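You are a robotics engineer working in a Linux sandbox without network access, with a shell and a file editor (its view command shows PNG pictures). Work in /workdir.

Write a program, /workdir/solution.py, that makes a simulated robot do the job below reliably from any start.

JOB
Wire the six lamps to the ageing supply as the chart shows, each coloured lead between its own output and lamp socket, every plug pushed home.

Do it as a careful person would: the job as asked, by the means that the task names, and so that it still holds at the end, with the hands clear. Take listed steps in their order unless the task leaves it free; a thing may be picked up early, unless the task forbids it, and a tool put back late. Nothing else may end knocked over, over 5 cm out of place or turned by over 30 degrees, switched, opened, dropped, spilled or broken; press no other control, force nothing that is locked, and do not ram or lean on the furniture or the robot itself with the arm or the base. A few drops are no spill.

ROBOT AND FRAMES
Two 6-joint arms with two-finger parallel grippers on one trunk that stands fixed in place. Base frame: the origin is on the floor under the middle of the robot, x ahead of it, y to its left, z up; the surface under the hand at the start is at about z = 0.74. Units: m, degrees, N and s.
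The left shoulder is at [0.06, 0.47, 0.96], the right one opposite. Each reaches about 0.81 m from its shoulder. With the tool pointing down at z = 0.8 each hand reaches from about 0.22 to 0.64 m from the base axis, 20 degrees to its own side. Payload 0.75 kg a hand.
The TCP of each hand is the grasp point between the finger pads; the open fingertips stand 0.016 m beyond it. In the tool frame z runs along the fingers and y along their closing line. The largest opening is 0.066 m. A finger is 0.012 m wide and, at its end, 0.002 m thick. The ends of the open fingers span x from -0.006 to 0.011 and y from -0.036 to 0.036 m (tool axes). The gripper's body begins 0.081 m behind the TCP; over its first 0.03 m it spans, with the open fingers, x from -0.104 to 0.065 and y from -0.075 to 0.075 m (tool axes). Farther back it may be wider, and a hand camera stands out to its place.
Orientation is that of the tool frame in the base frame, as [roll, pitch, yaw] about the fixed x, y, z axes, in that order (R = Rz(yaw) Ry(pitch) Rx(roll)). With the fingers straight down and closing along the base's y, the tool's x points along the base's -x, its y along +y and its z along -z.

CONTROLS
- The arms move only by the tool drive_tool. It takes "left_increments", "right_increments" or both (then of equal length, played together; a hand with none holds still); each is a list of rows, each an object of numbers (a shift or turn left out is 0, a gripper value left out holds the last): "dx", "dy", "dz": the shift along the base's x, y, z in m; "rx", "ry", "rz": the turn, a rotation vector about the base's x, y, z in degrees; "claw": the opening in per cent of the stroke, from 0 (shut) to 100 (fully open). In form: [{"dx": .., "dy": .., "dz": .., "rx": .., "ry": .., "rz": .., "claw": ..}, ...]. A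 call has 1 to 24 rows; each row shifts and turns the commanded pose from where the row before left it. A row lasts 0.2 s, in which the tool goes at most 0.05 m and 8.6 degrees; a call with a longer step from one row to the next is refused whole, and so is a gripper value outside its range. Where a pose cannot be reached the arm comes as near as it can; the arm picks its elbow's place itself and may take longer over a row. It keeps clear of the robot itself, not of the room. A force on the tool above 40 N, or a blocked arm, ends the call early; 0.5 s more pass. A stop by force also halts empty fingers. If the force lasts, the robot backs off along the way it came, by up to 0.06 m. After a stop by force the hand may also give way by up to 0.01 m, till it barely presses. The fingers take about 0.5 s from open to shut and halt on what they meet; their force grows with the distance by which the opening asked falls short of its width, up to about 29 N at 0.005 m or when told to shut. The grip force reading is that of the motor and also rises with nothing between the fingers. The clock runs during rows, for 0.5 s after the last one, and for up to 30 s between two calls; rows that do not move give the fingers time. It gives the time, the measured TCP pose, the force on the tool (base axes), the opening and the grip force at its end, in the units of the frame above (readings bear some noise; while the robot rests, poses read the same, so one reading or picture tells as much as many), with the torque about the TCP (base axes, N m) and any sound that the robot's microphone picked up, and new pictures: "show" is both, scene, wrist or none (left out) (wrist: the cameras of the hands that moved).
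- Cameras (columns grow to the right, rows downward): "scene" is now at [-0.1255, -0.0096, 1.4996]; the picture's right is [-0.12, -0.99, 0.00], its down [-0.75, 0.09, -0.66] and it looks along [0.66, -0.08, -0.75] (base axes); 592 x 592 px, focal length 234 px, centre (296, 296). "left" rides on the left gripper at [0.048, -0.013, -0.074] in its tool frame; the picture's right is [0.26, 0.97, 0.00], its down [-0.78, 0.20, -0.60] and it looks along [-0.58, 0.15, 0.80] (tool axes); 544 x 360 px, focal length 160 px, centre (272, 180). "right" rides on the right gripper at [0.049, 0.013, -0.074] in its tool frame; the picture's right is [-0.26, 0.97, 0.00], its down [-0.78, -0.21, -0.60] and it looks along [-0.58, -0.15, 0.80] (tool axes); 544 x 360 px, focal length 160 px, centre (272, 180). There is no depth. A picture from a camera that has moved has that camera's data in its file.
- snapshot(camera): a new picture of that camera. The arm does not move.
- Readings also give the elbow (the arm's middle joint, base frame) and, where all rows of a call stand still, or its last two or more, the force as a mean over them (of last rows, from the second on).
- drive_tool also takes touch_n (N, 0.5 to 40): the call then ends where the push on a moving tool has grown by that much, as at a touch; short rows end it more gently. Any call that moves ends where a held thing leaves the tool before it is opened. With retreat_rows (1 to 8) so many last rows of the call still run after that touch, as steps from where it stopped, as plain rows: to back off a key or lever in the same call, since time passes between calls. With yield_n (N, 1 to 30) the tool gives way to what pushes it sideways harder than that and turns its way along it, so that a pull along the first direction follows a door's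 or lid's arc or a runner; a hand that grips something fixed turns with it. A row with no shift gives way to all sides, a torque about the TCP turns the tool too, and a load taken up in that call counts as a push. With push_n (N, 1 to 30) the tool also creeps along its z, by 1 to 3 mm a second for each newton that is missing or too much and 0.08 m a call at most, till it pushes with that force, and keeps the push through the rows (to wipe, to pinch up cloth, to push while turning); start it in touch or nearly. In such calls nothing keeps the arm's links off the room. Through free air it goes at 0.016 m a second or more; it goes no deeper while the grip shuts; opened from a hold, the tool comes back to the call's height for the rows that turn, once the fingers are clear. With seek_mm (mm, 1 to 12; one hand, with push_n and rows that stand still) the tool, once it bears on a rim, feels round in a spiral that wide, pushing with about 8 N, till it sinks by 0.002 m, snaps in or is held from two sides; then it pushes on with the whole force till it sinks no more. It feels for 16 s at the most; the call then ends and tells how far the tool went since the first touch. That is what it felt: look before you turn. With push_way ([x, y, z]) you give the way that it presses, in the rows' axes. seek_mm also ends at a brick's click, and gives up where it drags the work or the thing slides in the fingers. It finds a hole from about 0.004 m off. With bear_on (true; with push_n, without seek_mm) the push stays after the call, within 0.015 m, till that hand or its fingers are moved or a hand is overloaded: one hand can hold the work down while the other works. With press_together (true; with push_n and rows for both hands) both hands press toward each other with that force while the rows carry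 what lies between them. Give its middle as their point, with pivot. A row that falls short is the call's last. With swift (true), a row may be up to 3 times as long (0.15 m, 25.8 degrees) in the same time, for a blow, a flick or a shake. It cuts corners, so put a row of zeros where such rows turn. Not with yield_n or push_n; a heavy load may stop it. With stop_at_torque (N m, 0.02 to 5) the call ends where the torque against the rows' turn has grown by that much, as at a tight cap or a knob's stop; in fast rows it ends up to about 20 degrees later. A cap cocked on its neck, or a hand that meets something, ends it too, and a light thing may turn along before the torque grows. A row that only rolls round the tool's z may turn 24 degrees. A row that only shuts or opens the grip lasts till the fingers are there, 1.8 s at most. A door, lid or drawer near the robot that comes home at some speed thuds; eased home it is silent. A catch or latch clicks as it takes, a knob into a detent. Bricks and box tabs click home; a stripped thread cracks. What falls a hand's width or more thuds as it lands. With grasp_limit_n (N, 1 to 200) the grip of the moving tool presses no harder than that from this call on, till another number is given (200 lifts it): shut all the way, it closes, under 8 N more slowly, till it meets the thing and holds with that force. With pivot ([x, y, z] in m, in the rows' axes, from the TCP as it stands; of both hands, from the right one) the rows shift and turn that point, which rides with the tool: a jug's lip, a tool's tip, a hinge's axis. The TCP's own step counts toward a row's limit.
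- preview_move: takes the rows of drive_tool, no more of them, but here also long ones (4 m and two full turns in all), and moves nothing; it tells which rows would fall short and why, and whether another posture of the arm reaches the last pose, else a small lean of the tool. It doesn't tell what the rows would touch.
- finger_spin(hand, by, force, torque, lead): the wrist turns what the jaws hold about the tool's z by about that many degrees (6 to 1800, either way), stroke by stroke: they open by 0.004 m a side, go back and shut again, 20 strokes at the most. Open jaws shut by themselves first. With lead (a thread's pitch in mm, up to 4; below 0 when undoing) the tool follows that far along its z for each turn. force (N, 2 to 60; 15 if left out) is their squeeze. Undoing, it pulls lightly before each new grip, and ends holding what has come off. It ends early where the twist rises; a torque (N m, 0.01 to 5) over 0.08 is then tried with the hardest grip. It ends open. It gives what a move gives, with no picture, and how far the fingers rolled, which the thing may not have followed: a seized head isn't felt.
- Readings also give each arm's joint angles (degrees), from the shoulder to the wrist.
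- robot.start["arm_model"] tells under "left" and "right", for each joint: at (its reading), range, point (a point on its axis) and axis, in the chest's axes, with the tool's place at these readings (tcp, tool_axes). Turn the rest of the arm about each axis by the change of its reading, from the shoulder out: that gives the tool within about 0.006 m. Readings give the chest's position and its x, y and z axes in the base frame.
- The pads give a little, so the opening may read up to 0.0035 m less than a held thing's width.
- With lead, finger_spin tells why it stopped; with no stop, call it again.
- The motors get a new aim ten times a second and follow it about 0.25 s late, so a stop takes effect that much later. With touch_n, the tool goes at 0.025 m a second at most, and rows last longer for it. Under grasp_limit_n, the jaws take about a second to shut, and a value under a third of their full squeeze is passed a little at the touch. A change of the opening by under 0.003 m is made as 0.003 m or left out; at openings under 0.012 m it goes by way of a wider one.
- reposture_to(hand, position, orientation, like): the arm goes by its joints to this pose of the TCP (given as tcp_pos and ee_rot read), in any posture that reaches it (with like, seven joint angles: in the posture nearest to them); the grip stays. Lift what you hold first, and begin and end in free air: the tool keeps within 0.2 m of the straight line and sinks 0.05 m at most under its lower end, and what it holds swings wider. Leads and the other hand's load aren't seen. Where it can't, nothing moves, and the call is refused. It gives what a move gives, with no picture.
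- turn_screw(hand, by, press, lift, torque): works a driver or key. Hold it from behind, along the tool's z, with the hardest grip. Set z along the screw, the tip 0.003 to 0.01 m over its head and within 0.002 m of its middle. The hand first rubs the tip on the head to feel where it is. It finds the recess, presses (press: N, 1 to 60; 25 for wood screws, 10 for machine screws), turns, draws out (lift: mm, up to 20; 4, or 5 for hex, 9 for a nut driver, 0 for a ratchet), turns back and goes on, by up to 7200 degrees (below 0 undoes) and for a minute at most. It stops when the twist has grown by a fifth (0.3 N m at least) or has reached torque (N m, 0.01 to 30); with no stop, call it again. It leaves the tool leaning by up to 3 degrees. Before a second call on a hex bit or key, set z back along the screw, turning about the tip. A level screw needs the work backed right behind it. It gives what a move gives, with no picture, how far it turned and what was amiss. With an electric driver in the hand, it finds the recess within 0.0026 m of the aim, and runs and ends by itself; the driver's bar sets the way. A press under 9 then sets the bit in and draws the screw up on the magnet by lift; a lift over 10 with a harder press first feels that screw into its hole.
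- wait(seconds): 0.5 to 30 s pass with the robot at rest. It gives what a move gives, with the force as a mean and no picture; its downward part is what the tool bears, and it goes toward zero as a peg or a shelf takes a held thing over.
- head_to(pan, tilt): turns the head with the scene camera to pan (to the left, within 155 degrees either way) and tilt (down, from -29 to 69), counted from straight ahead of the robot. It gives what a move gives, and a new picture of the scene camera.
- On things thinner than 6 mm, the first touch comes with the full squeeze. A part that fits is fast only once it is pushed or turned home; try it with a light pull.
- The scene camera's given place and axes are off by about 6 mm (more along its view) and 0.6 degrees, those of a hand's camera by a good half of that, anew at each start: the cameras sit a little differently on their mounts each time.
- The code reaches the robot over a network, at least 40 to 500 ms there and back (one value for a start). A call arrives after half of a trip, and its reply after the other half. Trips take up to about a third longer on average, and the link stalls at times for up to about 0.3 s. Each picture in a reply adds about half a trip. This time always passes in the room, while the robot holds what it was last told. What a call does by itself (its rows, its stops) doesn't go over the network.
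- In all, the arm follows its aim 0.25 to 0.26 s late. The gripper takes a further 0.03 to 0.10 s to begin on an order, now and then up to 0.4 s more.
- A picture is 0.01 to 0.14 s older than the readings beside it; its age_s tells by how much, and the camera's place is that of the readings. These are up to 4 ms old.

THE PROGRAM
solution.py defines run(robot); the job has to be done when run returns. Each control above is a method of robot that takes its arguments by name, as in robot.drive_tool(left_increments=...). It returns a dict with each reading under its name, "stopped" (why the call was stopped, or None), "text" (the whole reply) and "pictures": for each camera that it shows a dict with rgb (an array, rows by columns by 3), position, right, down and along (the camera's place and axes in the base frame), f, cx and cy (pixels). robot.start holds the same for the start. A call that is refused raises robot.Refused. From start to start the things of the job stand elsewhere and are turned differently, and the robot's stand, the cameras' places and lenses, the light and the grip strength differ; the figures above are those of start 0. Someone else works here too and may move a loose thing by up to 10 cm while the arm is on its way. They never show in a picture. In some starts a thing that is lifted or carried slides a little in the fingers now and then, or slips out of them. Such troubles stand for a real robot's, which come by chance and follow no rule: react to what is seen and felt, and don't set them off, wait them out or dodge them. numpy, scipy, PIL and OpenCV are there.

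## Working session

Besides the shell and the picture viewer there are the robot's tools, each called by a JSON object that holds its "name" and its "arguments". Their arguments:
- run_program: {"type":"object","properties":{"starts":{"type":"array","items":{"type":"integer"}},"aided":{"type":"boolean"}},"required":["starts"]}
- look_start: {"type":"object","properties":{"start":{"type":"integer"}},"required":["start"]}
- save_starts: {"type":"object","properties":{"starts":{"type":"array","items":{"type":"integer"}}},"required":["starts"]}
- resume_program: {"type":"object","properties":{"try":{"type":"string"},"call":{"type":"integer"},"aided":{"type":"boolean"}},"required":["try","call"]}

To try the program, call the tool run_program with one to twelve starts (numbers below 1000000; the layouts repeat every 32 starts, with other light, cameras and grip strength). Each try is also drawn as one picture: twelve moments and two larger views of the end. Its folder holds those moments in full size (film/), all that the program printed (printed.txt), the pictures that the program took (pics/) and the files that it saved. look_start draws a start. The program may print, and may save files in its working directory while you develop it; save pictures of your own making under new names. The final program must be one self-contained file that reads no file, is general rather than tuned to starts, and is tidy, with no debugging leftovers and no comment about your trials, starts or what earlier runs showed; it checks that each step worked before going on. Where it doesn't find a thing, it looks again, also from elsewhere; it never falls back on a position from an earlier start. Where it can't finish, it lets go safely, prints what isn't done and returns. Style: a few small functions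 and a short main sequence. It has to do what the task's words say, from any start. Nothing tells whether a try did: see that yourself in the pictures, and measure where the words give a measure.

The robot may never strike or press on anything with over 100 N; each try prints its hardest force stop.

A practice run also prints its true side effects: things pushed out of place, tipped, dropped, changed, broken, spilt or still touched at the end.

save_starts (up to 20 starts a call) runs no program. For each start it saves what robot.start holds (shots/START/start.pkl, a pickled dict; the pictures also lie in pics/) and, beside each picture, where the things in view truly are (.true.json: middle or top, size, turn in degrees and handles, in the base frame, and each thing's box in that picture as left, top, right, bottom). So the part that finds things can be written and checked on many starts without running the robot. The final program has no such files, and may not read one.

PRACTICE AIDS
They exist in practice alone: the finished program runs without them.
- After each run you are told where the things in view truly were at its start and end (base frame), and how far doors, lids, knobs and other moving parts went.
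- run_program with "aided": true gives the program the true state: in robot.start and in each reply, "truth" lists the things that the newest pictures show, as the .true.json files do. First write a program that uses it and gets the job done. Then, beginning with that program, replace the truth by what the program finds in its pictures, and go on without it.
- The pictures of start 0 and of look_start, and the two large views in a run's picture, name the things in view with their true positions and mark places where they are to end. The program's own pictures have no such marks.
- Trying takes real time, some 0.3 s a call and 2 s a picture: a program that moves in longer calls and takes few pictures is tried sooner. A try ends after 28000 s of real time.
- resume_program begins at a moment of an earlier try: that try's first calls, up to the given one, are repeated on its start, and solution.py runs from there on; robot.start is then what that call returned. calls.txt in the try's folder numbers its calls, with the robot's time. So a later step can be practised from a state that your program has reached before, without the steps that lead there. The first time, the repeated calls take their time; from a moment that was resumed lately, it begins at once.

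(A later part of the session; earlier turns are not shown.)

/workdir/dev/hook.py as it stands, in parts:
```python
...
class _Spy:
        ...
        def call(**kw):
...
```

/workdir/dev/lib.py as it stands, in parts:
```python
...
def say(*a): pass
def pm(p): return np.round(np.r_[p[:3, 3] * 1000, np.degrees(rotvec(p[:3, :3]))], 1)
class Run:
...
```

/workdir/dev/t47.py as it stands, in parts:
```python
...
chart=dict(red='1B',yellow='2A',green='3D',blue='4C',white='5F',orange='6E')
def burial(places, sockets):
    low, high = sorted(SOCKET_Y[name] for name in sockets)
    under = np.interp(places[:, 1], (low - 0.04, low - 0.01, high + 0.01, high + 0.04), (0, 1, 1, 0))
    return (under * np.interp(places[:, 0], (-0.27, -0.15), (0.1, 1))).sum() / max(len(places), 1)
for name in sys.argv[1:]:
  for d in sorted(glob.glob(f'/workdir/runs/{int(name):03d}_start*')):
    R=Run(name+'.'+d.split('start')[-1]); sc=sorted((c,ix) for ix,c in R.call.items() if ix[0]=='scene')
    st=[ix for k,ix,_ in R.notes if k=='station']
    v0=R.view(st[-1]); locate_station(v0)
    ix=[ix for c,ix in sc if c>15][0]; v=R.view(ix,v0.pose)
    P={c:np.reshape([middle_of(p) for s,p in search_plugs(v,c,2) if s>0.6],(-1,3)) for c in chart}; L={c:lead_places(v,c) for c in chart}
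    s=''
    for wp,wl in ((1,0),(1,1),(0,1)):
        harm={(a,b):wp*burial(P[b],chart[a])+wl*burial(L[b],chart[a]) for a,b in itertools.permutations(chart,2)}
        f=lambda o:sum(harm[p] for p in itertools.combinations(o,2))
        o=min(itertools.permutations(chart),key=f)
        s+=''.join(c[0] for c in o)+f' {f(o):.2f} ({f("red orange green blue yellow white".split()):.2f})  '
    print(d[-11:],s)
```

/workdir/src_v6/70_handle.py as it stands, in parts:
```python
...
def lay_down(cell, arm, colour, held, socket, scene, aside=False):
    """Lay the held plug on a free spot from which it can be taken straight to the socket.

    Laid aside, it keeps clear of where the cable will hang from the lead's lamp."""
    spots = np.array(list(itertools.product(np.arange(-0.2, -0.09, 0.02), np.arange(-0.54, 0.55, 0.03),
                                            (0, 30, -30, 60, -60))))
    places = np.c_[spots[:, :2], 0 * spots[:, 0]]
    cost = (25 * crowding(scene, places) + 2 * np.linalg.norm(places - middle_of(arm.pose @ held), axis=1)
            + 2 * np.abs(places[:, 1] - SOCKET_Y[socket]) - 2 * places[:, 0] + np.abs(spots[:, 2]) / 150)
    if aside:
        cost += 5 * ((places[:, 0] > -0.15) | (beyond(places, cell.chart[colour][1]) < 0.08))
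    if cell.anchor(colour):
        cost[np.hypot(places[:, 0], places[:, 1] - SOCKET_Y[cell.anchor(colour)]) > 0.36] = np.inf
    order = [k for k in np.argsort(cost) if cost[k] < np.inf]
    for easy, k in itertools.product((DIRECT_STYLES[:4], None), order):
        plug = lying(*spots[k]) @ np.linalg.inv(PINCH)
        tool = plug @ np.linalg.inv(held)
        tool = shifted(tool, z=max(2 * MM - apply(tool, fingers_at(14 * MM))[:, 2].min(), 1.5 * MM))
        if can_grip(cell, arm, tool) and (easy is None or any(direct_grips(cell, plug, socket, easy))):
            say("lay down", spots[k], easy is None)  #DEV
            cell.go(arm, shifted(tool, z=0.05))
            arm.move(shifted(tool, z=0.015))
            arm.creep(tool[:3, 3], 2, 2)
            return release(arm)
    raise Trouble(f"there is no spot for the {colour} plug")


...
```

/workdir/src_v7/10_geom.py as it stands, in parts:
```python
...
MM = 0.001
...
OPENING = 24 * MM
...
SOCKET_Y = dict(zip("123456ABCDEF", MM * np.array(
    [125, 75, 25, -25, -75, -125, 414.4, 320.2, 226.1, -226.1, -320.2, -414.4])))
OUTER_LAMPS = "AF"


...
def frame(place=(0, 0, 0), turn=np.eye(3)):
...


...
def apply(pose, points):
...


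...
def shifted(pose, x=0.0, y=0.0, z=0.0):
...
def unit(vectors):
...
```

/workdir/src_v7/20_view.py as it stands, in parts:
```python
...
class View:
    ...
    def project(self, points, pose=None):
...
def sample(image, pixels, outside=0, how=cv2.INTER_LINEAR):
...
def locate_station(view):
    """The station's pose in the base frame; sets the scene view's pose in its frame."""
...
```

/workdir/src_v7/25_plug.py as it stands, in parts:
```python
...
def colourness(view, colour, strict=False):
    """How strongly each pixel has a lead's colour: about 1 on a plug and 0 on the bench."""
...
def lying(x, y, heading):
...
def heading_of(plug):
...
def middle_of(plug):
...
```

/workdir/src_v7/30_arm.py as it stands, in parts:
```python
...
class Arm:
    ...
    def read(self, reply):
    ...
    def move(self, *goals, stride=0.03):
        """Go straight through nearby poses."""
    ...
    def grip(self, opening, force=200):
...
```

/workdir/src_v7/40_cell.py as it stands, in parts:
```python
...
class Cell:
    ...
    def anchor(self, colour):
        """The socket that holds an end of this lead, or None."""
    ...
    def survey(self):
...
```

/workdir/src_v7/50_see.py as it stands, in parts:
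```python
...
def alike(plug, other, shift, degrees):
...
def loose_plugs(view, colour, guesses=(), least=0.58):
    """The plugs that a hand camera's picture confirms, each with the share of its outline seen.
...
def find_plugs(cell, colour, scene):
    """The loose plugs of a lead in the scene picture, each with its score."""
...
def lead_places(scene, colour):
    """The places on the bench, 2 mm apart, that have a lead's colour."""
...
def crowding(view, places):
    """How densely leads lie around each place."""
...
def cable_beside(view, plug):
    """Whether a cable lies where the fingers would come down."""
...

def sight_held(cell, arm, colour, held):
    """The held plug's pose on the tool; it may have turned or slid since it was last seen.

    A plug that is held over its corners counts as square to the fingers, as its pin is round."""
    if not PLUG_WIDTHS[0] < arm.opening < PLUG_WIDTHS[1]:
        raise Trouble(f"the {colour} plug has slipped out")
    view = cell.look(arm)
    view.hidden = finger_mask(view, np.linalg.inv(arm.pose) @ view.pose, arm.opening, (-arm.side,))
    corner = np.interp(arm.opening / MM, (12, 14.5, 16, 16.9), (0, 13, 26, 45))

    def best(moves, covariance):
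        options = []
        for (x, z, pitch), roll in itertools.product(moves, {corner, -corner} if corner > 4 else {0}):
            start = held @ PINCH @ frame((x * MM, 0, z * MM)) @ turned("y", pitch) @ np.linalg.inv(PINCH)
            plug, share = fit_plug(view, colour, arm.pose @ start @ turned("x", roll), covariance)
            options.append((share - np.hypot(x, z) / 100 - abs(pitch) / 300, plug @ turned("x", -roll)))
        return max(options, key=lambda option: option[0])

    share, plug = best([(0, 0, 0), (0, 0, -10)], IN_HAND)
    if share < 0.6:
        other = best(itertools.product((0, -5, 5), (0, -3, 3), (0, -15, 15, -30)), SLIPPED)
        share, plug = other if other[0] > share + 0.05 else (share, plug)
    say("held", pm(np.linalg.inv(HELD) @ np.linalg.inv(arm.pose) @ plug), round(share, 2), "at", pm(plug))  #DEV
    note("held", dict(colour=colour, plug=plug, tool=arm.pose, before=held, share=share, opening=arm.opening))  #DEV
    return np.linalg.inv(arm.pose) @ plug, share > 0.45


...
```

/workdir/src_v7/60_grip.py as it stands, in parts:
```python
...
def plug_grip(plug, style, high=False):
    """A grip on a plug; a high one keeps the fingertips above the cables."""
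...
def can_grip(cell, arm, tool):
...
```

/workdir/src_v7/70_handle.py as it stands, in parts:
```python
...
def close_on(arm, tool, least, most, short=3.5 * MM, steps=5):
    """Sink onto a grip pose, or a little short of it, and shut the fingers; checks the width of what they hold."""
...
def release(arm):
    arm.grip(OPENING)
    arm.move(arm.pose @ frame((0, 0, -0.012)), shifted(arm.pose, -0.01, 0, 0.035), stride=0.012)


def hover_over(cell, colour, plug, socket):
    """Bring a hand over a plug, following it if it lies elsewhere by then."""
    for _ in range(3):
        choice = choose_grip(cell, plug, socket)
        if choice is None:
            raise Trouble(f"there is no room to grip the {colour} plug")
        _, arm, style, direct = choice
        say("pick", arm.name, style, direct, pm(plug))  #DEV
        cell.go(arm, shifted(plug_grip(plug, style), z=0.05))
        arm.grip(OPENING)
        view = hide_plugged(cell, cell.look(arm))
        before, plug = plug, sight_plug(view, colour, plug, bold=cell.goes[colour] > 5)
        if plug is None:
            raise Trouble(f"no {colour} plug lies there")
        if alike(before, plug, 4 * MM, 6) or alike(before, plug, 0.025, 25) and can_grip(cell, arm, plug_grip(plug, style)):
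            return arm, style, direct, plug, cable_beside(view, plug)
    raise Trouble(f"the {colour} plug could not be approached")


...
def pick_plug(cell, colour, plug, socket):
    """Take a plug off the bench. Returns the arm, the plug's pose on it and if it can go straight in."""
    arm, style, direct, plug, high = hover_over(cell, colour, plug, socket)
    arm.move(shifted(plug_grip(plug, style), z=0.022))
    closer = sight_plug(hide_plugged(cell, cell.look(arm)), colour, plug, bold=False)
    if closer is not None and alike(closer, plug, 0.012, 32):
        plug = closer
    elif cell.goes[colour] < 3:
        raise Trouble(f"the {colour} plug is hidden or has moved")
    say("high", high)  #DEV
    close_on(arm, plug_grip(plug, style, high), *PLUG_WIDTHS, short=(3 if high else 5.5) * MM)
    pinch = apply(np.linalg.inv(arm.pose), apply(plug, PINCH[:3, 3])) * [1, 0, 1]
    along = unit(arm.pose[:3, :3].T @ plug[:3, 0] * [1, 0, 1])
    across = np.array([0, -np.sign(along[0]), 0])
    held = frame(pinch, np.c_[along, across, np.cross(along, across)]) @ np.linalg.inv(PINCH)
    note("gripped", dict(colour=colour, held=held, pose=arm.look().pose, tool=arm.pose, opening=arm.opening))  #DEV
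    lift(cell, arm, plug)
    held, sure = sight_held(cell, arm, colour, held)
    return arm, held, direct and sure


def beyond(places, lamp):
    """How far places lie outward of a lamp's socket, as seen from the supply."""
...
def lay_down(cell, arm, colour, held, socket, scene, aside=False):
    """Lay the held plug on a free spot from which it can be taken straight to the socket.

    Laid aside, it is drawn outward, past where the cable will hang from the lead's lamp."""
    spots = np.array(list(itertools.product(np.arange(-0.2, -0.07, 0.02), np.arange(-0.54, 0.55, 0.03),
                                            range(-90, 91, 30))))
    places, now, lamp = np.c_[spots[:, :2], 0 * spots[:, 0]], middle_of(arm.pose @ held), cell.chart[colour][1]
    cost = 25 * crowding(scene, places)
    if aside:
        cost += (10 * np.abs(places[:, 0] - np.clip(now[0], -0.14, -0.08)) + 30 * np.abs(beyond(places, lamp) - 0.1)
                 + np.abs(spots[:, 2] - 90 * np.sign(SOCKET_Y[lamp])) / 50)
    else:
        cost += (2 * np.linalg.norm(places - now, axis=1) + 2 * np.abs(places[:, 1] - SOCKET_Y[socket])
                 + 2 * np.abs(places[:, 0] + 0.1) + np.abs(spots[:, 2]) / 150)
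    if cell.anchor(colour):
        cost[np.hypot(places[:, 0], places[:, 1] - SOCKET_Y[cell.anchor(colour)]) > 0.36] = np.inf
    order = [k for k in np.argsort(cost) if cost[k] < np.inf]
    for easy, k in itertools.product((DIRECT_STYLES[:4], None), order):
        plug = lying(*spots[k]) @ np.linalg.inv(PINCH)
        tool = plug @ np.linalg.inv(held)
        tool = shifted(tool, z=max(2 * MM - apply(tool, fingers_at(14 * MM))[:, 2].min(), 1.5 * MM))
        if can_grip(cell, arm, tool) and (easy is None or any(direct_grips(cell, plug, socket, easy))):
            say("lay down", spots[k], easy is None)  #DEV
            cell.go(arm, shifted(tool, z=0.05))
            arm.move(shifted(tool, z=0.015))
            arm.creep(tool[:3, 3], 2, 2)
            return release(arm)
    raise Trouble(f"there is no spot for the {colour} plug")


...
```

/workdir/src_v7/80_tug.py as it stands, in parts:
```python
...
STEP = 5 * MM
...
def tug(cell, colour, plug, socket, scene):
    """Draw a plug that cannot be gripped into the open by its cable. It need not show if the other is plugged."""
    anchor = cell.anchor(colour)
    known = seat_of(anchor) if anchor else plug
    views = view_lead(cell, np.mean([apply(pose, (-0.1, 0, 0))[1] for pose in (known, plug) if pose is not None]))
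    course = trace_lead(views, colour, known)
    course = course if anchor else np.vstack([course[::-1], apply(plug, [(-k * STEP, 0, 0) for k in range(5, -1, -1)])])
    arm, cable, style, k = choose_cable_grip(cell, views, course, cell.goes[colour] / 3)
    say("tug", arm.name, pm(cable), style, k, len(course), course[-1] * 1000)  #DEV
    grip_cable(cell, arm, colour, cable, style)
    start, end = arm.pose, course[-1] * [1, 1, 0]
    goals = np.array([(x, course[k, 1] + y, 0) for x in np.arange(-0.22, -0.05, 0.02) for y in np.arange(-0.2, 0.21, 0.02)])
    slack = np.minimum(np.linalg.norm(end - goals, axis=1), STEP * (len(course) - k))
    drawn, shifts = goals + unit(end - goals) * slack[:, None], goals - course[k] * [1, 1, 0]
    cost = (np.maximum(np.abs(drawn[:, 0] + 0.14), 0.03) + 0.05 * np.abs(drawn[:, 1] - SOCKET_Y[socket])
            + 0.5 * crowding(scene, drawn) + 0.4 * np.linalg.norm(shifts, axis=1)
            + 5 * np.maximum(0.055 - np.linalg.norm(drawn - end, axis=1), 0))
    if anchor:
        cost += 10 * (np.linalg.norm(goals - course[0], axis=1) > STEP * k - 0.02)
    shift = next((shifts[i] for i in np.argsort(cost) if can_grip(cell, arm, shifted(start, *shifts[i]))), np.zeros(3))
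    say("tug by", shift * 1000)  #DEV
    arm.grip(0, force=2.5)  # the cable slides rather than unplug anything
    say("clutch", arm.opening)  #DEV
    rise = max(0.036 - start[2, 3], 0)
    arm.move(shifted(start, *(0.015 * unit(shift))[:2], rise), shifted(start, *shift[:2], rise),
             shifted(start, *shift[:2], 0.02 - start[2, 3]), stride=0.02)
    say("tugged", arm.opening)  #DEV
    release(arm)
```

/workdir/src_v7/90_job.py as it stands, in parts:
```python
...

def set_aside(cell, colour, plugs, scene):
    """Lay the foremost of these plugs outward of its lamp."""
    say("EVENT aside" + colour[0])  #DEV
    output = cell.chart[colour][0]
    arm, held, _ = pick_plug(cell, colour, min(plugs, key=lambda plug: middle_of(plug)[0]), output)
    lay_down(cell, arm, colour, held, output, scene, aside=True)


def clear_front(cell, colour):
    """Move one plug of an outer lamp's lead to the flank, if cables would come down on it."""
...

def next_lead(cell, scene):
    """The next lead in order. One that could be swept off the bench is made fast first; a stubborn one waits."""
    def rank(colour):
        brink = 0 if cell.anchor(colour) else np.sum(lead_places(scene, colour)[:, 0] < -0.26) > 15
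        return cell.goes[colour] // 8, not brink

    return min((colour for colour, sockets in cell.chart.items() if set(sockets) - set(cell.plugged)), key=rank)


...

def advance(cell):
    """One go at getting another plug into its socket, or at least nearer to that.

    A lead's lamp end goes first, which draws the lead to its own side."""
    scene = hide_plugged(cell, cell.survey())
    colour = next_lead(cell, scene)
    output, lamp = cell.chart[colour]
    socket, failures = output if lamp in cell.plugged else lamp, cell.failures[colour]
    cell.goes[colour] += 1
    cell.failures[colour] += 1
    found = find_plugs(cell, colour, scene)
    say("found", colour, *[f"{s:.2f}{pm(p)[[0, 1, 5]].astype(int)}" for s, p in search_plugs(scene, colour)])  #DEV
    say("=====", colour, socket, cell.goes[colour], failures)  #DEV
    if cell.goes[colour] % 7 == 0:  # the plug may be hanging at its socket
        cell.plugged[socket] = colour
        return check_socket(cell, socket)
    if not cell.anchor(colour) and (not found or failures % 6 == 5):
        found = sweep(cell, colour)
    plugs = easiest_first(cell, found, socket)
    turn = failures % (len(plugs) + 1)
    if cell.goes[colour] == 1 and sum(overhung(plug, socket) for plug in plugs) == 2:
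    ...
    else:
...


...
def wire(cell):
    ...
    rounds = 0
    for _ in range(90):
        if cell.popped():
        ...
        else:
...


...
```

```bash
cd /workdir && python3 - <<'E'
import re
def sub(f,a,b):
    s=open(f).read(); assert s.count(a)==1,(f,a,s.count(a)); open(f,'w').write(s.replace(a,b))
sub('src/10_geom.py','OUTER_LAMPS = "AF"\n','')
sub('src/50_see.py','''def sight_held(''','''def twin_side(view, colour, plug):
    """1 or -1 if the lead's other plug lies close by this one's left or right, else 0."""
    spots = MM * np.array([[(x, side * y, 4) for x in range(-20, -4, 2) for y in range(12, 17)] for side in (1, -1)])
    pixels = view.project(apply(lying(*plug[:2, 3], heading_of(plug)), spots))
    return (sample(colourness(view, colour, strict=True), pixels).mean(1) > 0.45) @ [1, -1]


def sight_held(''')
f='src/70_handle.py'
sub(f,'''        arm.grip(OPENING)
        view = hide_plugged''','''        arm.grip(OPENING + 14 * MM * abs(np.sin(np.radians(style[0]))))
        view = hide_plugged''')
sub(f,'''        if alike(before, plug, 4 * MM, 6) or alike(before, plug, 0.025, 25) and can_grip(cell, arm, plug_grip(plug, style)):
            return arm, style, direct, plug, cable_beside(view, plug)
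''','''        within_reach = alike(before, plug, 0.025, 25) and can_grip(cell, arm, plug_grip(plug, style))
        if within_reach or alike(before, plug, 4 * MM, 6):
            return arm, style, direct, plug, view
''')
sub(f,'''    arm, style, direct, plug, high = hover_over(cell, colour, plug, socket)
    arm.move(shifted(plug_grip(plug, style), z=0.022))
''','''    arm, style, direct, plug, view = hover_over(cell, colour, plug, socket)
    high = cable_beside(view, plug)
    parting = frame((0, -5.2 * MM * twin_side(view, colour, plug), 0))  # a finger goes between two plugs
    say("EVENT twin") if parting[1, 3] else None  #DEV
    arm.move(shifted(plug_grip(plug @ parting, style), z=0.022))
''')
sub(f,'close_on(arm, plug_grip(plug, style, high)','close_on(arm, plug_grip(plug @ parting, style, high)')
s=open(f).read(); s=re.sub(r'    note\("gripped".*\n','',s)
a=s.index('    Laid aside, it is drawn outward'); b=s.index('    if cell.anchor(colour):\n        cost[')
s=s[:a]+'''    Laid aside, it keeps clear of where the cable will hang from the lead's lamp."""
    spots = np.array(list(itertools.product(np.arange(-0.2, -0.09, 0.02), np.arange(-0.54, 0.55, 0.03),
                                            (0, 30, -30, 60, -60))))
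    places = np.c_[spots[:, :2], 0 * spots[:, 0]]
    cost = (25 * crowding(scene, places) + 2 * np.linalg.norm(places - middle_of(arm.pose @ held), axis=1)
            + 2 * np.abs(places[:, 1] - SOCKET_Y[socket]) - 2 * places[:, 0] + np.abs(spots[:, 2]) / 150)
    if aside:
        cost += 5 * ((places[:, 0] > -0.15) | (beyond(places, cell.chart[colour][1]) < 0.08))
'''+s[b:]
open(f,'w').write(s)
f='src/80_tug.py'
sub(f,'''    slack = np.minimum(np.linalg.norm(end - goals, axis=1), STEP * (len(course) - k))
    drawn, shifts = goals + unit(end - goals) * slack[:, None], goals - course[k] * [1, 1, 0]
''','''    pull = np.linalg.norm(end - goals, axis=1) - STEP * (len(course) - k)  # below 0 while the cable is slack
    drawn, shifts = end + unit(goals - end) * np.maximum(pull, 0)[:, None], goals - course[k] * [1, 1, 0]
''')
sub(f,'''            + 5 * np.maximum(0.055 - np.linalg.norm(drawn - end, axis=1), 0))''','''            + np.interp(pull, (-0.3, 0, 0.055), (0.6, 0.275, 0)))''')
f='src/90_job.py'
s=open(f).read()
a=s.index('def set_aside'); b=s.index('def next_lead')
s=s[:a]+'''def burial(places, sockets):
    """The share of these places that a cable between two sockets would come down on."""
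    low, high = sorted(SOCKET_Y[name] for name in sockets)
    under = np.interp(places[:, 1], (low - 0.04, low - 0.01, high + 0.01, high + 0.04), (0, 1, 1, 0))
    return under @ np.interp(places[:, 0], (-0.27, -0.15), (0.1, 1)) / max(len(places), 1)


def order_leads(cell):
    """Put the chart in the working order that buries the loose cables and plugs the least."""
    scene, harm = cell.survey(), {}
    for colour in cell.chart:
        cable = lead_places(scene, colour)
        plugs = np.reshape([middle_of(plug) for _, plug in find_plugs(cell, colour, scene)], (-1, 3))
        for earlier, sockets in cell.chart.items():
            harm[earlier, colour] = burial(cable, sockets) + burial(plugs, sockets)
    order = min(itertools.permutations(cell.chart),
                key=lambda colours: sum(harm[pair] for pair in itertools.combinations(colours, 2)))
    cell.chart = {colour: cell.chart[colour] for colour in order}
    say("order", list(cell.chart))  #DEV


'''+s[b:]
s=s.replace('''def advance(cell):''','''def set_aside(cell, colour, plugs, scene):
    """Lay the foremost of these plugs outward of its lamp."""
    say("EVENT aside" + colour[0])  #DEV
    output = cell.chart[colour][0]
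    arm, held, _ = pick_plug(cell, colour, min(plugs, key=lambda plug: middle_of(plug)[0]), output)
    lay_down(cell, arm, colour, held, output, scene, aside=True)


def advance(cell):''').replace('range(90)','range(120)')
open(f,'w').write(s)
E
./build.sh && cd dev && python3 - <<'E'
from lib import *
R=Run('25.65'); cal={R.call[ix]:(ix,n) for k,ix,n in R.notes if k=='calibrate'}
ix,c=cal[576]; v=R.view(ix,c['pose'])
for s,p in loose_plugs(v,'yellow'): print(s,pm(p),twin_side(v,'yellow',p))
st=[ix for k,ix,_ in R.notes if k=='station']; v0=R.view(st[-1]); locate_station(v0)
class C:
    chart=dict(red='1B',yellow='2A',green='3D',blue='4C',white='5F',orange='6E'); survey=lambda: v0; anchor=lambda c:None
order_leads(C); print(C.chart)
E
```

```text
0.8333333333333334 [-134.9  192.7    5.6    0.4    0.1  107.7] 1
0.7444444444444445 [-149.   176.2    6.6    0.1   -1.6  125.1] -1
{'orange': '6E', 'yellow': '2A', 'red': '1B', 'green': '3D', 'white': '5F', 'blue': '4C'}
```

{"name": "run_program", "arguments": {"starts": [97,98,114,115,119,120,121,132,135,139,140,141], "aided": true}}

```text
start 97: the program ran to its end; ended at 1316 s after 896 calls; force stops 0; side effects: none; picture: runs/026_start97/film.png
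truly, at the start (base frame, m): red lead middle [0.327, 0.009, 0.743]; red plug middle [0.278, 0.138, 0.746], turned -99.0 degrees; red plug middle [0.327, 0.147, 0.746], turned -53.0 degrees; yellow lead middle [0.388, 0.156, 0.743]; yellow plug middle [0.363, 0.293, 0.746], turned -123.0 degrees; yellow plug middle [0.413, 0.293, 0.746], turned -101.0 degrees; green lead middle [0.369, -0.155, 0.746]; green plug middle [0.385, -0.278, 0.746], turned -121.0 degrees; green plug middle [0.435, -0.281, 0.746], turned 174.0 degrees; blue lead middle [0.277, 0.208, 0.743]; blue plug middle [0.235, 0.34, 0.746], turned -40.0 degrees; blue plug middle [0.284, 0.346, 0.746], turned -125.0 degrees; white lead middle [0.379, -0.218, 0.743]; white plug middle [0.347, -0.353, 0.746], turned -108.0 degrees; white plug middle [0.397, -0.355, 0.746], turned -76.0 degrees; orange lead middle [0.442, 0.028, 0.744]
truly, at the end (base frame, m): red lead middle [0.393, 0.161, 0.766]; red plug middle [0.48, 0.319, 0.78], turned -55.0 degrees; yellow lead middle [0.425, 0.208, 0.769]; yellow plug middle [0.48, 0.413, 0.78], turned 91.0 degrees; green lead middle [0.387, -0.098, 0.757]; green plug middle [0.481, -0.226, 0.78], turned 51.0 degrees; blue lead middle [0.43, 0.092, 0.767]; blue plug middle [0.481, 0.226, 0.78], turned -81.0 degrees; blue plug middle [0.481, -0.024, 0.78], turned -92.0 degrees; white lead middle [0.39, -0.238, 0.772]; white plug middle [0.481, -0.075, 0.78], turned 95.0 degrees; white plug middle [0.48, -0.414, 0.78], turned 13.0 degrees; orange lead middle [0.385, -0.187, 0.777]; orange plug middle [0.48, -0.32, 0.779], turned 105.0 degrees; orange plug middle [0.481, -0.125, 0.78], turned -112.0 degrees; sample lamp middle [0.545, 0.414, 0.848], turned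 90.0 degrees
All six leads are wired as the chart shows: {'orange': '6E', 'yellow': '2A', 'red': '1B', 'green': '3D', 'white': '5F', 'blue': '4C'}

start 98: the program ran to its end; ended at 653 s after 576 calls; force stops 0; side effects: none; picture: runs/026_start98/film.png
truly, at the start (base frame, m): red lead middle [0.37, 0.046, 0.743]; red plug middle [0.305, 0.168, 0.747], turned -72.0 degrees; red plug middle [0.352, 0.184, 0.746], turned 47.0 degrees; yellow lead middle [0.318, 0.204, 0.744]; yellow plug middle [0.321, 0.343, 0.746], turned -118.0 degrees; yellow plug middle [0.369, 0.332, 0.746], turned -138.0 degrees; green lead middle [0.386, -0.338, 0.743]; green plug middle [0.395, -0.433, 0.746], turned 108.0 degrees; green plug middle [0.437, -0.459, 0.746], turned -165.0 degrees; blue lead middle [0.31, 0.3, 0.743]; blue plug middle [0.29, 0.432, 0.746], turned -52.0 degrees; blue plug middle [0.34, 0.44, 0.746], turned 99.0 degrees; white lead middle [0.434, -0.205, 0.743]; white plug middle [0.406, -0.341, 0.746], turned 76.0 degrees; white plug middle [0.456, -0.342, 0.746], turned -70.0 degrees; orange lead middle [0.498, 0.197, 0.743]
truly, at the end (base frame, m): red lead middle [0.474, 0.211, 0.765]; red plug middle [0.531, 0.37, 0.78], turned 91.0 degrees; red plug middle [0.53, 0.175, 0.78], turned -177.0 degrees; yellow lead middle [0.467, 0.294, 0.754]; yellow plug middle [0.531, 0.125, 0.78], turned -94.0 degrees; yellow plug middle [0.531, 0.464, 0.78], turned 90.0 degrees; green lead middle [0.443, -0.052, 0.755]; green plug middle [0.531, -0.176, 0.78], turned 27.0 degrees; blue lead middle [0.478, 0.144, 0.769]; blue plug middle [0.53, 0.276, 0.78], turned 78.0 degrees; white lead middle [0.466, -0.181, 0.761]; white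 plug middle [0.53, -0.025, 0.781], turned -28.0 degrees; white plug middle [0.531, -0.364, 0.78], turned 90.0 degrees; orange lead middle [0.48, -0.149, 0.758]; orange plug middle [0.531, -0.075, 0.78], turned -58.0 degrees; orange plug middle [0.531, -0.27, 0.78], turned 3.0 degrees
All six leads are wired as the chart shows: {'red': '1B', 'white': '5F', 'orange': '6E', 'blue': '4C', 'yellow': '2A', 'green': '3D'}

start 114: the program ran to its end; ended at 766 s after 650 calls; force stops 1, the hardest at 40 N; side effects: none; picture: runs/026_start114/film.png
truly, at the start (base frame, m): red lead middle [0.254, -0.007, 0.742]; red plug middle [0.279, 0.13, 0.746], turned -109.0 degrees; red plug middle [0.326, 0.112, 0.746], turned -22.0 degrees; yellow lead middle [0.45, 0.343, 0.743]; yellow plug middle [0.381, 0.463, 0.746], turned -105.0 degrees; yellow plug middle [0.428, 0.48, 0.746], turned -79.0 degrees; green lead middle [0.319, -0.167, 0.743]; green plug middle [0.268, -0.296, 0.746], turned -121.0 degrees; green plug middle [0.317, -0.306, 0.746], turned -79.0 degrees; blue lead middle [0.336, 0.335, 0.743]; blue plug middle [0.286, 0.464, 0.746], turned -37.0 degrees; blue plug middle [0.335, 0.473, 0.746], turned -122.0 degrees; white lead middle [0.393, -0.231, 0.743]; white plug middle [0.376, -0.368, 0.746], turned -107.0 degrees; white plug middle [0.426, -0.366, 0.746], turned -65.0 degrees; orange lead middle [0.511, -0.021, 0.743]
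truly, at the end (base frame, m): red lead middle [0.449, 0.221, 0.776]; red plug middle [0.531, 0.37, 0.78], turned 90.0 degrees; red plug middle [0.531, 0.175, 0.78], turned -92.0 degrees; yellow lead middle [0.44, 0.282, 0.766]; yellow plug middle [0.531, 0.125, 0.78], turned -85.0 degrees; yellow plug middle [0.531, 0.464, 0.78], turned 90.0 degrees; green lead middle [0.484, -0.036, 0.761]; green plug middle [0.531, -0.176, 0.78], turned -70.0 degrees; green plug middle [0.531, 0.075, 0.78], turned -91.0 degrees; blue lead middle [0.47, 0.154, 0.763]; blue plug middle [0.531, 0.276, 0.78], turned 87.0 degrees; blue plug middle [0.531, 0.025, 0.78], turned 23.0 degrees; white lead middle [0.448, -0.186, 0.765]; white plug middle [0.531, -0.025, 0.78], turned 1.0 degrees; white plug middle [0.531, -0.364, 0.78], turned 86.0 degrees; orange lead middle [0.427, -0.164, 0.763]
All six leads are wired as the chart shows: {'red': '1B', 'orange': '6E', 'blue': '4C', 'green': '3D', 'white': '5F', 'yellow': '2A'}

start 115: the program ran to its end; ended at 1173 s after 760 calls; force stops 0; side effects: none; picture: runs/026_start115/film.png
truly, at the start (base frame, m): red lead middle [0.309, 0.055, 0.743]; red plug middle [0.282, 0.192, 0.746], turned 118.0 degrees; red plug middle [0.323, 0.19, 0.746], turned -78.0 degrees; yellow lead middle [0.415, 0.176, 0.743]; yellow plug middle [0.324, 0.28, 0.746], turned -98.0 degrees; yellow plug middle [0.367, 0.306, 0.746], turned 114.0 degrees; green lead middle [0.232, -0.384, 0.743]; green plug middle [0.249, -0.521, 0.746], turned -91.0 degrees; green plug middle [0.296, -0.506, 0.746], turned -54.0 degrees; blue lead middle [0.402, 0.285, 0.744]; blue plug middle [0.306, 0.373, 0.746], turned -153.0 degrees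; blue plug middle [0.337, 0.416, 0.746], turned -161.0 degrees; white lead middle [0.315, -0.208, 0.743]; white plug middle [0.341, -0.345, 0.746], turned -89.0 degrees; white plug middle [0.387, -0.327, 0.746], turned -47.0 degrees; orange lead middle [0.382, 0.084, 0.743]
truly, at the end (base frame, m): red lead middle [0.436, 0.125, 0.759]; red plug middle [0.481, 0.075, 0.78], turned -86.0 degrees; red plug middle [0.481, 0.27, 0.78], turned -19.0 degrees; yellow lead middle [0.404, 0.192, 0.76]; yellow plug middle [0.481, 0.025, 0.78], turned 57.0 degrees; yellow plug middle [0.481, 0.364, 0.78], turned 93.0 degrees; green lead middle [0.386, -0.149, 0.766]; green plug middle [0.481, -0.025, 0.78], turned 25.0 degrees; green plug middle [0.481, -0.276, 0.78], turned -158.0 degrees; blue lead middle [0.416, 0.049, 0.757]; blue plug middle [0.481, -0.075, 0.78], turned -89.0 degrees; blue plug middle [0.481, 0.176, 0.78], turned -93.0 degrees; white lead middle [0.401, -0.295, 0.772]; white plug middle [0.481, -0.125, 0.78], turned 90.0 degrees; white plug middle [0.481, -0.464, 0.78], turned -91.0 degrees; orange lead middle [0.364, -0.263, 0.77]
All six leads are wired as the chart shows: {'white': '5F', 'orange': '6E', 'red': '1B', 'blue': '4C', 'yellow': '2A', 'green': '3D'}

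start 119: the program ran to its end; ended at 914 s after 637 calls; force stops 1, the hardest at 40 N; side effects: none; picture: runs/026_start119/film.png
truly, at the start (base frame, m): red lead middle [0.422, -0.091, 0.745]; red plug middle [0.367, 0.037, 0.746], turned -82.0 degrees; red plug middle [0.425, 0.048, 0.746], turned -107.0 degrees; yellow lead middle [0.439, 0.202, 0.755]; yellow plug middle [0.391, 0.317, 0.747], turned -150.0 degrees; yellow plug middle [0.457, 0.345, 0.746], turned 174.0 degrees; green lead middle [0.258, -0.219, 0.743]; green plug middle [0.227, -0.354, 0.746], turned -112.0 degrees; green plug middle [0.277, -0.356, 0.746], turned -71.0 degrees; blue lead middle [0.311, 0.414, 0.743]; blue plug middle [0.325, 0.552, 0.746], turned -64.0 degrees; blue plug middle [0.373, 0.538, 0.746], turned -149.0 degrees; white lead middle [0.412, -0.173, 0.743]; white plug middle [0.407, -0.312, 0.746], turned -56.0 degrees; white plug middle [0.456, -0.303, 0.746], turned -137.0 degrees; orange lead middle [0.454, 0.128, 0.751]
truly, at the end (base frame, m): red lead middle [0.429, 0.256, 0.755]; red plug middle [0.481, 0.37, 0.78], turned 87.0 degrees; yellow lead middle [0.41, 0.297, 0.759]; yellow plug middle [0.481, 0.464, 0.78], turned 93.0 degrees; green lead middle [0.448, -0.036, 0.763]; green plug middle [0.481, -0.176, 0.78], turned -45.0 degrees; blue lead middle [0.405, 0.119, 0.765]; blue plug middle [0.481, 0.025, 0.78], turned 67.0 degrees; blue plug middle [0.481, 0.276, 0.78], turned -106.0 degrees; white lead middle [0.401, -0.183, 0.762]; white plug middle [0.481, -0.364, 0.78], turned 84.0 degrees; orange lead middle [0.407, -0.107, 0.764]; orange plug middle [0.481, -0.075, 0.78], turned 84.0 degrees; orange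 plug middle [0.481, -0.27, 0.78], turned 68.0 degrees; sample lamp middle [0.545, 0.464, 0.848], turned 90.0 degrees; sample lamp middle [0.545, 0.37, 0.848], turned 140.0 degrees
All six leads are wired as the chart shows: {'orange': '6E', 'yellow': '2A', 'red': '1B', 'green': '3D', 'white': '5F', 'blue': '4C'}

start 120: the program ran to its end; ended at 958 s after 627 calls; force stops 0; side effects: none; picture: runs/026_start120/film.png
truly, at the start (base frame, m): red lead middle [0.284, -0.029, 0.743]; red plug middle [0.245, 0.105, 0.746], turned 81.0 degrees; red plug middle [0.297, 0.108, 0.746], turned -76.0 degrees; yellow lead middle [0.308, 0.261, 0.744]; yellow plug middle [0.362, 0.383, 0.746], turned -33.0 degrees; yellow plug middle [0.409, 0.362, 0.746], turned -2.0 degrees; green lead middle [0.314, -0.258, 0.743]; green plug middle [0.253, -0.383, 0.746], turned -125.0 degrees; green plug middle [0.301, -0.396, 0.746], turned -84.0 degrees; blue lead middle [0.265, 0.163, 0.743]; blue plug middle [0.258, 0.3, 0.747], turned -95.0 degrees; blue plug middle [0.313, 0.295, 0.746], turned 137.0 degrees; white lead middle [0.406, -0.301, 0.743]; white plug middle [0.414, -0.44, 0.746], turned -96.0 degrees; white plug middle [0.462, -0.428, 0.746], turned -55.0 degrees; orange lead middle [0.352, 0.051, 0.743]
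truly, at the end (base frame, m): red lead middle [0.371, 0.222, 0.759]; red plug middle [0.481, 0.125, 0.78], turned 112.0 degrees; red plug middle [0.481, 0.32, 0.78], turned 89.0 degrees; yellow lead middle [0.389, 0.24, 0.761]; yellow plug middle [0.481, 0.414, 0.78], turned 83.0 degrees; green lead middle [0.431, -0.089, 0.764]; green plug middle [0.481, -0.226, 0.78], turned -100.0 degrees; blue lead middle [0.414, 0.123, 0.763]; blue plug middle [0.481, -0.024, 0.78], turned -92.0 degrees; blue plug middle [0.481, 0.226, 0.78], turned -72.0 degrees; white lead middle [0.401, -0.235, 0.762]; white plug middle [0.481, -0.075, 0.78], turned 35.0 degrees; white plug middle [0.481, -0.414, 0.78], turned 90.0 degrees; orange lead middle [0.428, -0.206, 0.755]; orange plug middle [0.481, -0.125, 0.78], turned -92.0 degrees; orange plug middle [0.481, -0.32, 0.78], turned -90.0 degrees
All six leads are wired as the chart shows: {'orange': '6E', 'blue': '4C', 'red': '1B', 'green': '3D', 'white': '5F', 'yellow': '2A'}

start 121: the program ran to its end; ended at 749 s after 648 calls; force stops 1, the hardest at 40 N; side effects: none; picture: runs/026_start121/film.png
truly, at the start (base frame, m): red lead middle [0.314, 0.046, 0.743]; red plug middle [0.3, 0.184, 0.746], turned 13.0 degrees; red plug middle [0.35, 0.18, 0.746], turned -5.0 degrees; yellow lead middle [0.461, 0.196, 0.743]; yellow plug middle [0.393, 0.317, 0.746], turned -105.0 degrees; yellow plug middle [0.44, 0.333, 0.746], turned -80.0 degrees; green lead middle [0.305, -0.314, 0.743]; green plug middle [0.352, -0.445, 0.746], turned -79.0 degrees; green plug middle [0.395, -0.419, 0.746], turned -38.0 degrees; blue lead middle [0.281, 0.355, 0.743]; blue plug middle [0.28, 0.494, 0.746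], turned -57.0 degrees; blue plug middle [0.329, 0.485, 0.746], turned -142.0 degrees; white lead middle [0.463, -0.189, 0.743]; white plug middle [0.438, -0.325, 0.746], turned -110.0 degrees; white plug middle [0.488, -0.325, 0.746], turned -68.0 degrees; orange lead middle [0.348, 0.142, 0.747]
truly, at the end (base frame, m): red lead middle [0.467, 0.242, 0.757]; red plug middle [0.53, 0.37, 0.78], turned 84.0 degrees; yellow lead middle [0.435, 0.288, 0.76]; yellow plug middle [0.531, 0.464, 0.78], turned 90.0 degrees; green lead middle [0.463, -0.028, 0.758]; green plug middle [0.531, -0.176, 0.78], turned 164.0 degrees; blue lead middle [0.447, 0.15, 0.758]; blue plug middle [0.531, 0.276, 0.78], turned 165.0 degrees; white lead middle [0.438, -0.198, 0.763]; white plug middle [0.531, -0.364, 0.78], turned 87.0 degrees; white plug middle [0.53, -0.025, 0.78], turned -96.0 degrees; orange lead middle [0.431, -0.165, 0.76]; orange plug middle [0.531, -0.075, 0.78], turned 58.0 degrees; orange plug middle [0.531, -0.27, 0.78], turned -103.0 degrees; sample lamp middle [0.595, 0.464, 0.848], turned 90.0 degrees; sample lamp middle [0.595, 0.37, 0.848], turned 140.0 degrees
All six leads are wired as the chart shows: {'white': '5F', 'orange': '6E', 'yellow': '2A', 'red': '1B', 'green': '3D', 'blue': '4C'}

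start 132: the program ran to its end; ended at 923 s after 666 calls; force stops 0; side effects: none; picture: runs/026_start132/film.png
truly, at the start (base frame, m): red lead middle [0.326, 0.095, 0.743]; red plug middle [0.296, 0.229, 0.746], turned -81.0 degrees; red plug middle [0.346, 0.235, 0.746], turned -22.0 degrees; yellow lead middle [0.453, 0.364, 0.743]; yellow plug middle [0.441, 0.475, 0.746], turned -120.0 degrees; yellow plug middle [0.487, 0.495, 0.746], turned -100.0 degrees; green lead middle [0.416, -0.208, 0.743]; green plug middle [0.423, -0.31, 0.746], turned -56.0 degrees; green plug middle [0.468, -0.331, 0.746], turned 157.0 degrees; blue lead middle [0.352, 0.358, 0.743]; blue plug middle [0.303, 0.487, 0.746], turned -21.0 degrees; blue plug middle [0.352, 0.496, 0.746], turned -131.0 degrees; white lead middle [0.446, -0.002, 0.743]; white plug middle [0.385, -0.127, 0.747], turned 75.0 degrees; white plug middle [0.434, -0.14, 0.746], turned -107.0 degrees; orange lead middle [0.393, 0.183, 0.743]
truly, at the end (base frame, m): red lead middle [0.452, 0.35, 0.768]; red plug middle [0.531, 0.275, 0.78], turned -61.0 degrees; red plug middle [0.531, 0.47, 0.78], turned 90.0 degrees; yellow lead middle [0.467, 0.393, 0.77]; yellow plug middle [0.531, 0.225, 0.78], turned -88.0 degrees; yellow plug middle [0.531, 0.564, 0.78], turned -51.0 degrees; green lead middle [0.439, 0.057, 0.761]; green plug middle [0.531, -0.076, 0.78], turned -38.0 degrees; blue lead middle [0.439, 0.253, 0.763]; blue plug middle [0.531, 0.376, 0.78], turned 85.0 degrees; white lead middle [0.504, -0.081, 0.761]; white plug middle [0.531, -0.264, 0.78], turned 5.0 degrees; orange lead middle [0.492, -0.023, 0.758]; orange plug middle [0.53, -0.17, 0.779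], turned 159.0 degrees; sample lamp middle [0.595, 0.47, 0.848], turned 140.0 degrees; sample lamp middle [0.595, 0.564, 0.848], turned 90.0 degrees
All six leads are wired as the chart shows: {'white': '5F', 'orange': '6E', 'blue': '4C', 'yellow': '2A', 'red': '1B', 'green': '3D'}

start 135: the program ran to its end; ended at 928 s after 610 calls; force stops 0; side effects: none; picture: runs/026_start135/film.png
truly, at the start (base frame, m): red lead middle [0.334, -0.007, 0.743]; red plug middle [0.276, 0.106, 0.747], turned 125.0 degrees; red plug middle [0.317, 0.134, 0.746], turned 21.0 degrees; yellow lead middle [0.39, 0.269, 0.743]; yellow plug middle [0.425, 0.403, 0.746], turned -156.0 degrees; yellow plug middle [0.47, 0.383, 0.746], turned -135.0 degrees; green lead middle [0.423, -0.359, 0.743]; green plug middle [0.349, -0.476, 0.746], turned -132.0 degrees; green plug middle [0.395, -0.495, 0.746], turned -90.0 degrees; blue lead middle [0.291, 0.208, 0.743]; blue plug middle [0.286, 0.333, 0.746], turned -106.0 degrees; blue plug middle [0.335, 0.342, 0.746], turned 40.0 degrees; white lead middle [0.253, -0.252, 0.743]; white plug middle [0.272, -0.389, 0.746], turned -91.0 degrees; white plug middle [0.32, -0.373, 0.746], turned -50.0 degrees; orange lead middle [0.414, 0.148, 0.743]
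truly, at the end (base frame, m): red lead middle [0.428, 0.231, 0.754]; red plug middle [0.481, 0.125, 0.78], turned -87.0 degrees; red plug middle [0.481, 0.32, 0.78], turned 92.0 degrees; yellow lead middle [0.385, 0.244, 0.76]; yellow plug middle [0.481, 0.414, 0.78], turned 90.0 degrees; green lead middle [0.425, -0.064, 0.759]; green plug middle [0.481, -0.226, 0.78], turned -12.0 degrees; blue lead middle [0.395, 0.092, 0.767]; blue plug middle [0.481, -0.025, 0.78], turned -88.0 degrees; blue plug middle [0.481, 0.226, 0.78], turned 134.0 degrees; white lead middle [0.448, -0.23, 0.761]; white plug middle [0.481, -0.075, 0.78], turned 120.0 degrees; white plug middle [0.481, -0.414, 0.78], turned -89.0 degrees; orange lead middle [0.452, -0.169, 0.76]; orange plug middle [0.481, -0.125, 0.78], turned 7.0 degrees; orange plug middle [0.481, -0.32, 0.78], turned 86.0 degrees
All six leads are wired as the chart shows: {'white': '5F', 'orange': '6E', 'red': '1B', 'green': '3D', 'blue': '4C', 'yellow': '2A'}

start 139: the program ran to its end; ended at 968 s after 701 calls; force stops 0; side effects: none; picture: runs/026_start139/film.png
truly, at the start (base frame, m): red lead middle [0.233, -0.088, 0.743]; red plug middle [0.235, 0.051, 0.746], turned -125.0 degrees; red plug middle [0.284, 0.041, 0.746], turned -74.0 degrees; yellow lead middle [0.438, 0.195, 0.743]; yellow plug middle [0.377, 0.316, 0.746], turned 99.0 degrees; yellow plug middle [0.424, 0.333, 0.746], turned 121.0 degrees; green lead middle [0.336, -0.18, 0.744]; green plug middle [0.284, -0.309, 0.746], turned 157.0 degrees; green plug middle [0.333, -0.318, 0.747], turned -99.0 degrees; blue lead middle [0.241, 0.306, 0.743]; blue plug middle [0.264, 0.443, 0.746], turned -67.0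 degrees; blue plug middle [0.311, 0.426, 0.746], turned -152.0 degrees; white lead middle [0.379, -0.246, 0.743]; white plug middle [0.412, -0.38, 0.746], turned 147.0 degrees; white plug middle [0.458, -0.36, 0.746], turned 62.0 degrees; orange lead middle [0.372, 0.1, 0.743]
truly, at the end (base frame, m): red lead middle [0.413, 0.181, 0.806]; red plug middle [0.48, 0.319, 0.78], turned 19.0 degrees; yellow lead middle [0.428, 0.227, 0.774]; yellow plug middle [0.481, 0.413, 0.78], turned 92.0 degrees; yellow plug middle [0.481, 0.075, 0.78], turned -96.0 degrees; green lead middle [0.397, -0.109, 0.762]; green plug middle [0.48, 0.025, 0.78], turned -95.0 degrees; green plug middle [0.481, -0.226, 0.78], turned 76.0 degrees; blue lead middle [0.43, 0.063, 0.76]; blue plug middle [0.481, -0.025, 0.78], turned -90.0 degrees; blue plug middle [0.48, 0.225, 0.78], turned -47.0 degrees; white lead middle [0.394, -0.236, 0.762]; white plug middle [0.481, -0.075, 0.78], turned -99.0 degrees; white plug middle [0.481, -0.414, 0.78], turned 95.0 degrees; orange lead middle [0.355, -0.209, 0.759]; orange plug middle [0.481, -0.32, 0.78], turned 94.0 degrees
All six leads are wired as the chart shows: {'green': '3D', 'white': '5F', 'orange': '6E', 'yellow': '2A', 'red': '1B', 'blue': '4C'}

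start 140: the program ran to its end; ended at 769 s after 637 calls; force stops 0; side effects: none; picture: runs/026_start140/film.png
truly, at the start (base frame, m): red lead middle [0.338, -0.041, 0.743]; red plug middle [0.262, 0.076, 0.746], turned -91.0 degrees; red plug middle [0.308, 0.095, 0.746], turned -40.0 degrees; yellow lead middle [0.332, 0.365, 0.743]; yellow plug middle [0.361, 0.5, 0.746], turned -167.0 degrees; yellow plug middle [0.407, 0.481, 0.746], turned -67.0 degrees; green lead middle [0.237, -0.116, 0.743]; green plug middle [0.268, -0.251, 0.746], turned -89.0 degrees; green plug middle [0.314, -0.231, 0.746], turned -48.0 degrees; blue lead middle [0.334, 0.231, 0.744]; blue plug middle [0.272, 0.356, 0.747], turned -73.0 degrees; blue plug middle [0.318, 0.367, 0.747], turned -69.0 degrees; white lead middle [0.353, -0.252, 0.743]; white plug middle [0.307, -0.383, 0.746], turned -118.0 degrees; white plug middle [0.357, -0.391, 0.746], turned -77.0 degrees; orange lead middle [0.422, 0.182, 0.743]
truly, at the end (base frame, m): red lead middle [0.443, 0.277, 0.764]; red plug middle [0.48, 0.37, 0.78], turned 89.0 degrees; yellow lead middle [0.408, 0.282, 0.762]; yellow plug middle [0.481, 0.464, 0.78], turned 89.0 degrees; green lead middle [0.426, -0.015, 0.763]; green plug middle [0.481, -0.176, 0.78], turned -67.0 degrees; blue lead middle [0.443, 0.115, 0.758]; white lead middle [0.387, -0.192, 0.769]; white plug middle [0.481, -0.025, 0.78], turned -57.0 degrees; white plug middle [0.481, -0.364, 0.78], turned 6.0 degrees; orange lead middle [0.38, -0.163, 0.766]; orange plug middle [0.481, -0.27, 0.78], turned -90.0 degrees; orange plug middle [0.481, -0.075, 0.78], turned 90.0 degrees; sample lamp middle [0.545, 0.464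, 0.848], turned 90.0 degrees; sample lamp middle [0.545, -0.364, 0.848], turned -170.0 degrees; sample lamp middle [0.545, 0.37, 0.848], turned 140.0 degrees
All six leads are wired as the chart shows: {'orange': '6E', 'blue': '4C', 'red': '1B', 'green': '3D', 'white': '5F', 'yellow': '2A'}

start 141: the program ran to its end; ended at 1125 s after 675 calls; force stops 0; side effects: none; picture: runs/026_start141/film.png
truly, at the start (base frame, m): red lead middle [0.414, -0.172, 0.743]; red plug middle [0.325, -0.066, 0.746], turned -84.0 degrees; red plug middle [0.368, -0.041, 0.746], turned -33.0 degrees; yellow lead middle [0.416, 0.101, 0.744]; yellow plug middle [0.369, 0.234, 0.746], turned 161.0 degrees; yellow plug middle [0.391, 0.23, 0.747], turned -69.0 degrees; green lead middle [0.399, -0.423, 0.743]; green plug middle [0.332, -0.545, 0.746], turned -128.0 degrees; green plug middle [0.38, -0.561, 0.746], turned -86.0 degrees; blue lead middle [0.347, 0.274, 0.743]; blue plug middle [0.39, 0.402, 0.746], turned -82.0 degrees; blue plug middle [0.436, 0.382, 0.746], turned -44.0 degrees; white lead middle [0.508, -0.247, 0.743]; white plug middle [0.48, -0.372, 0.746], turned -110.0 degrees; white plug middle [0.527, -0.389, 0.746], turned -134.0 degrees; orange lead middle [0.454, 0.068, 0.743]
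truly, at the end (base frame, m): red lead middle [0.481, 0.101, 0.755]; red plug middle [0.531, 0.22, 0.78], turned -90.0 degrees; yellow lead middle [0.488, 0.142, 0.755]; yellow plug middle [0.531, -0.025, 0.78], turned 83.0 degrees; yellow plug middle [0.531, 0.314, 0.78], turned 89.0 degrees; green lead middle [0.483, -0.235, 0.756]; green plug middle [0.53, -0.075, 0.78], turned -40.0 degrees; green plug middle [0.531, -0.326, 0.78], turned 90.0 degrees; blue lead middle [0.436, 0.0, 0.762]; blue plug middle [0.531, -0.125, 0.78], turned 108.0 degrees; blue plug middle [0.531, 0.126, 0.78], turned -78.0 degrees; white lead middle [0.479, -0.343, 0.767]; white plug middle [0.53, -0.175, 0.78], turned 144.0 degrees; white plug middle [0.531, -0.513, 0.78], turned -92.0 degrees; orange lead middle [0.485, -0.266, 0.765]; orange plug middle [0.53, -0.224, 0.78], turned 142.0 degrees
All six leads are wired as the chart shows: {'white': '5F', 'orange': '6E', 'yellow': '2A', 'red': '1B', 'green': '3D', 'blue': '4C'}
```

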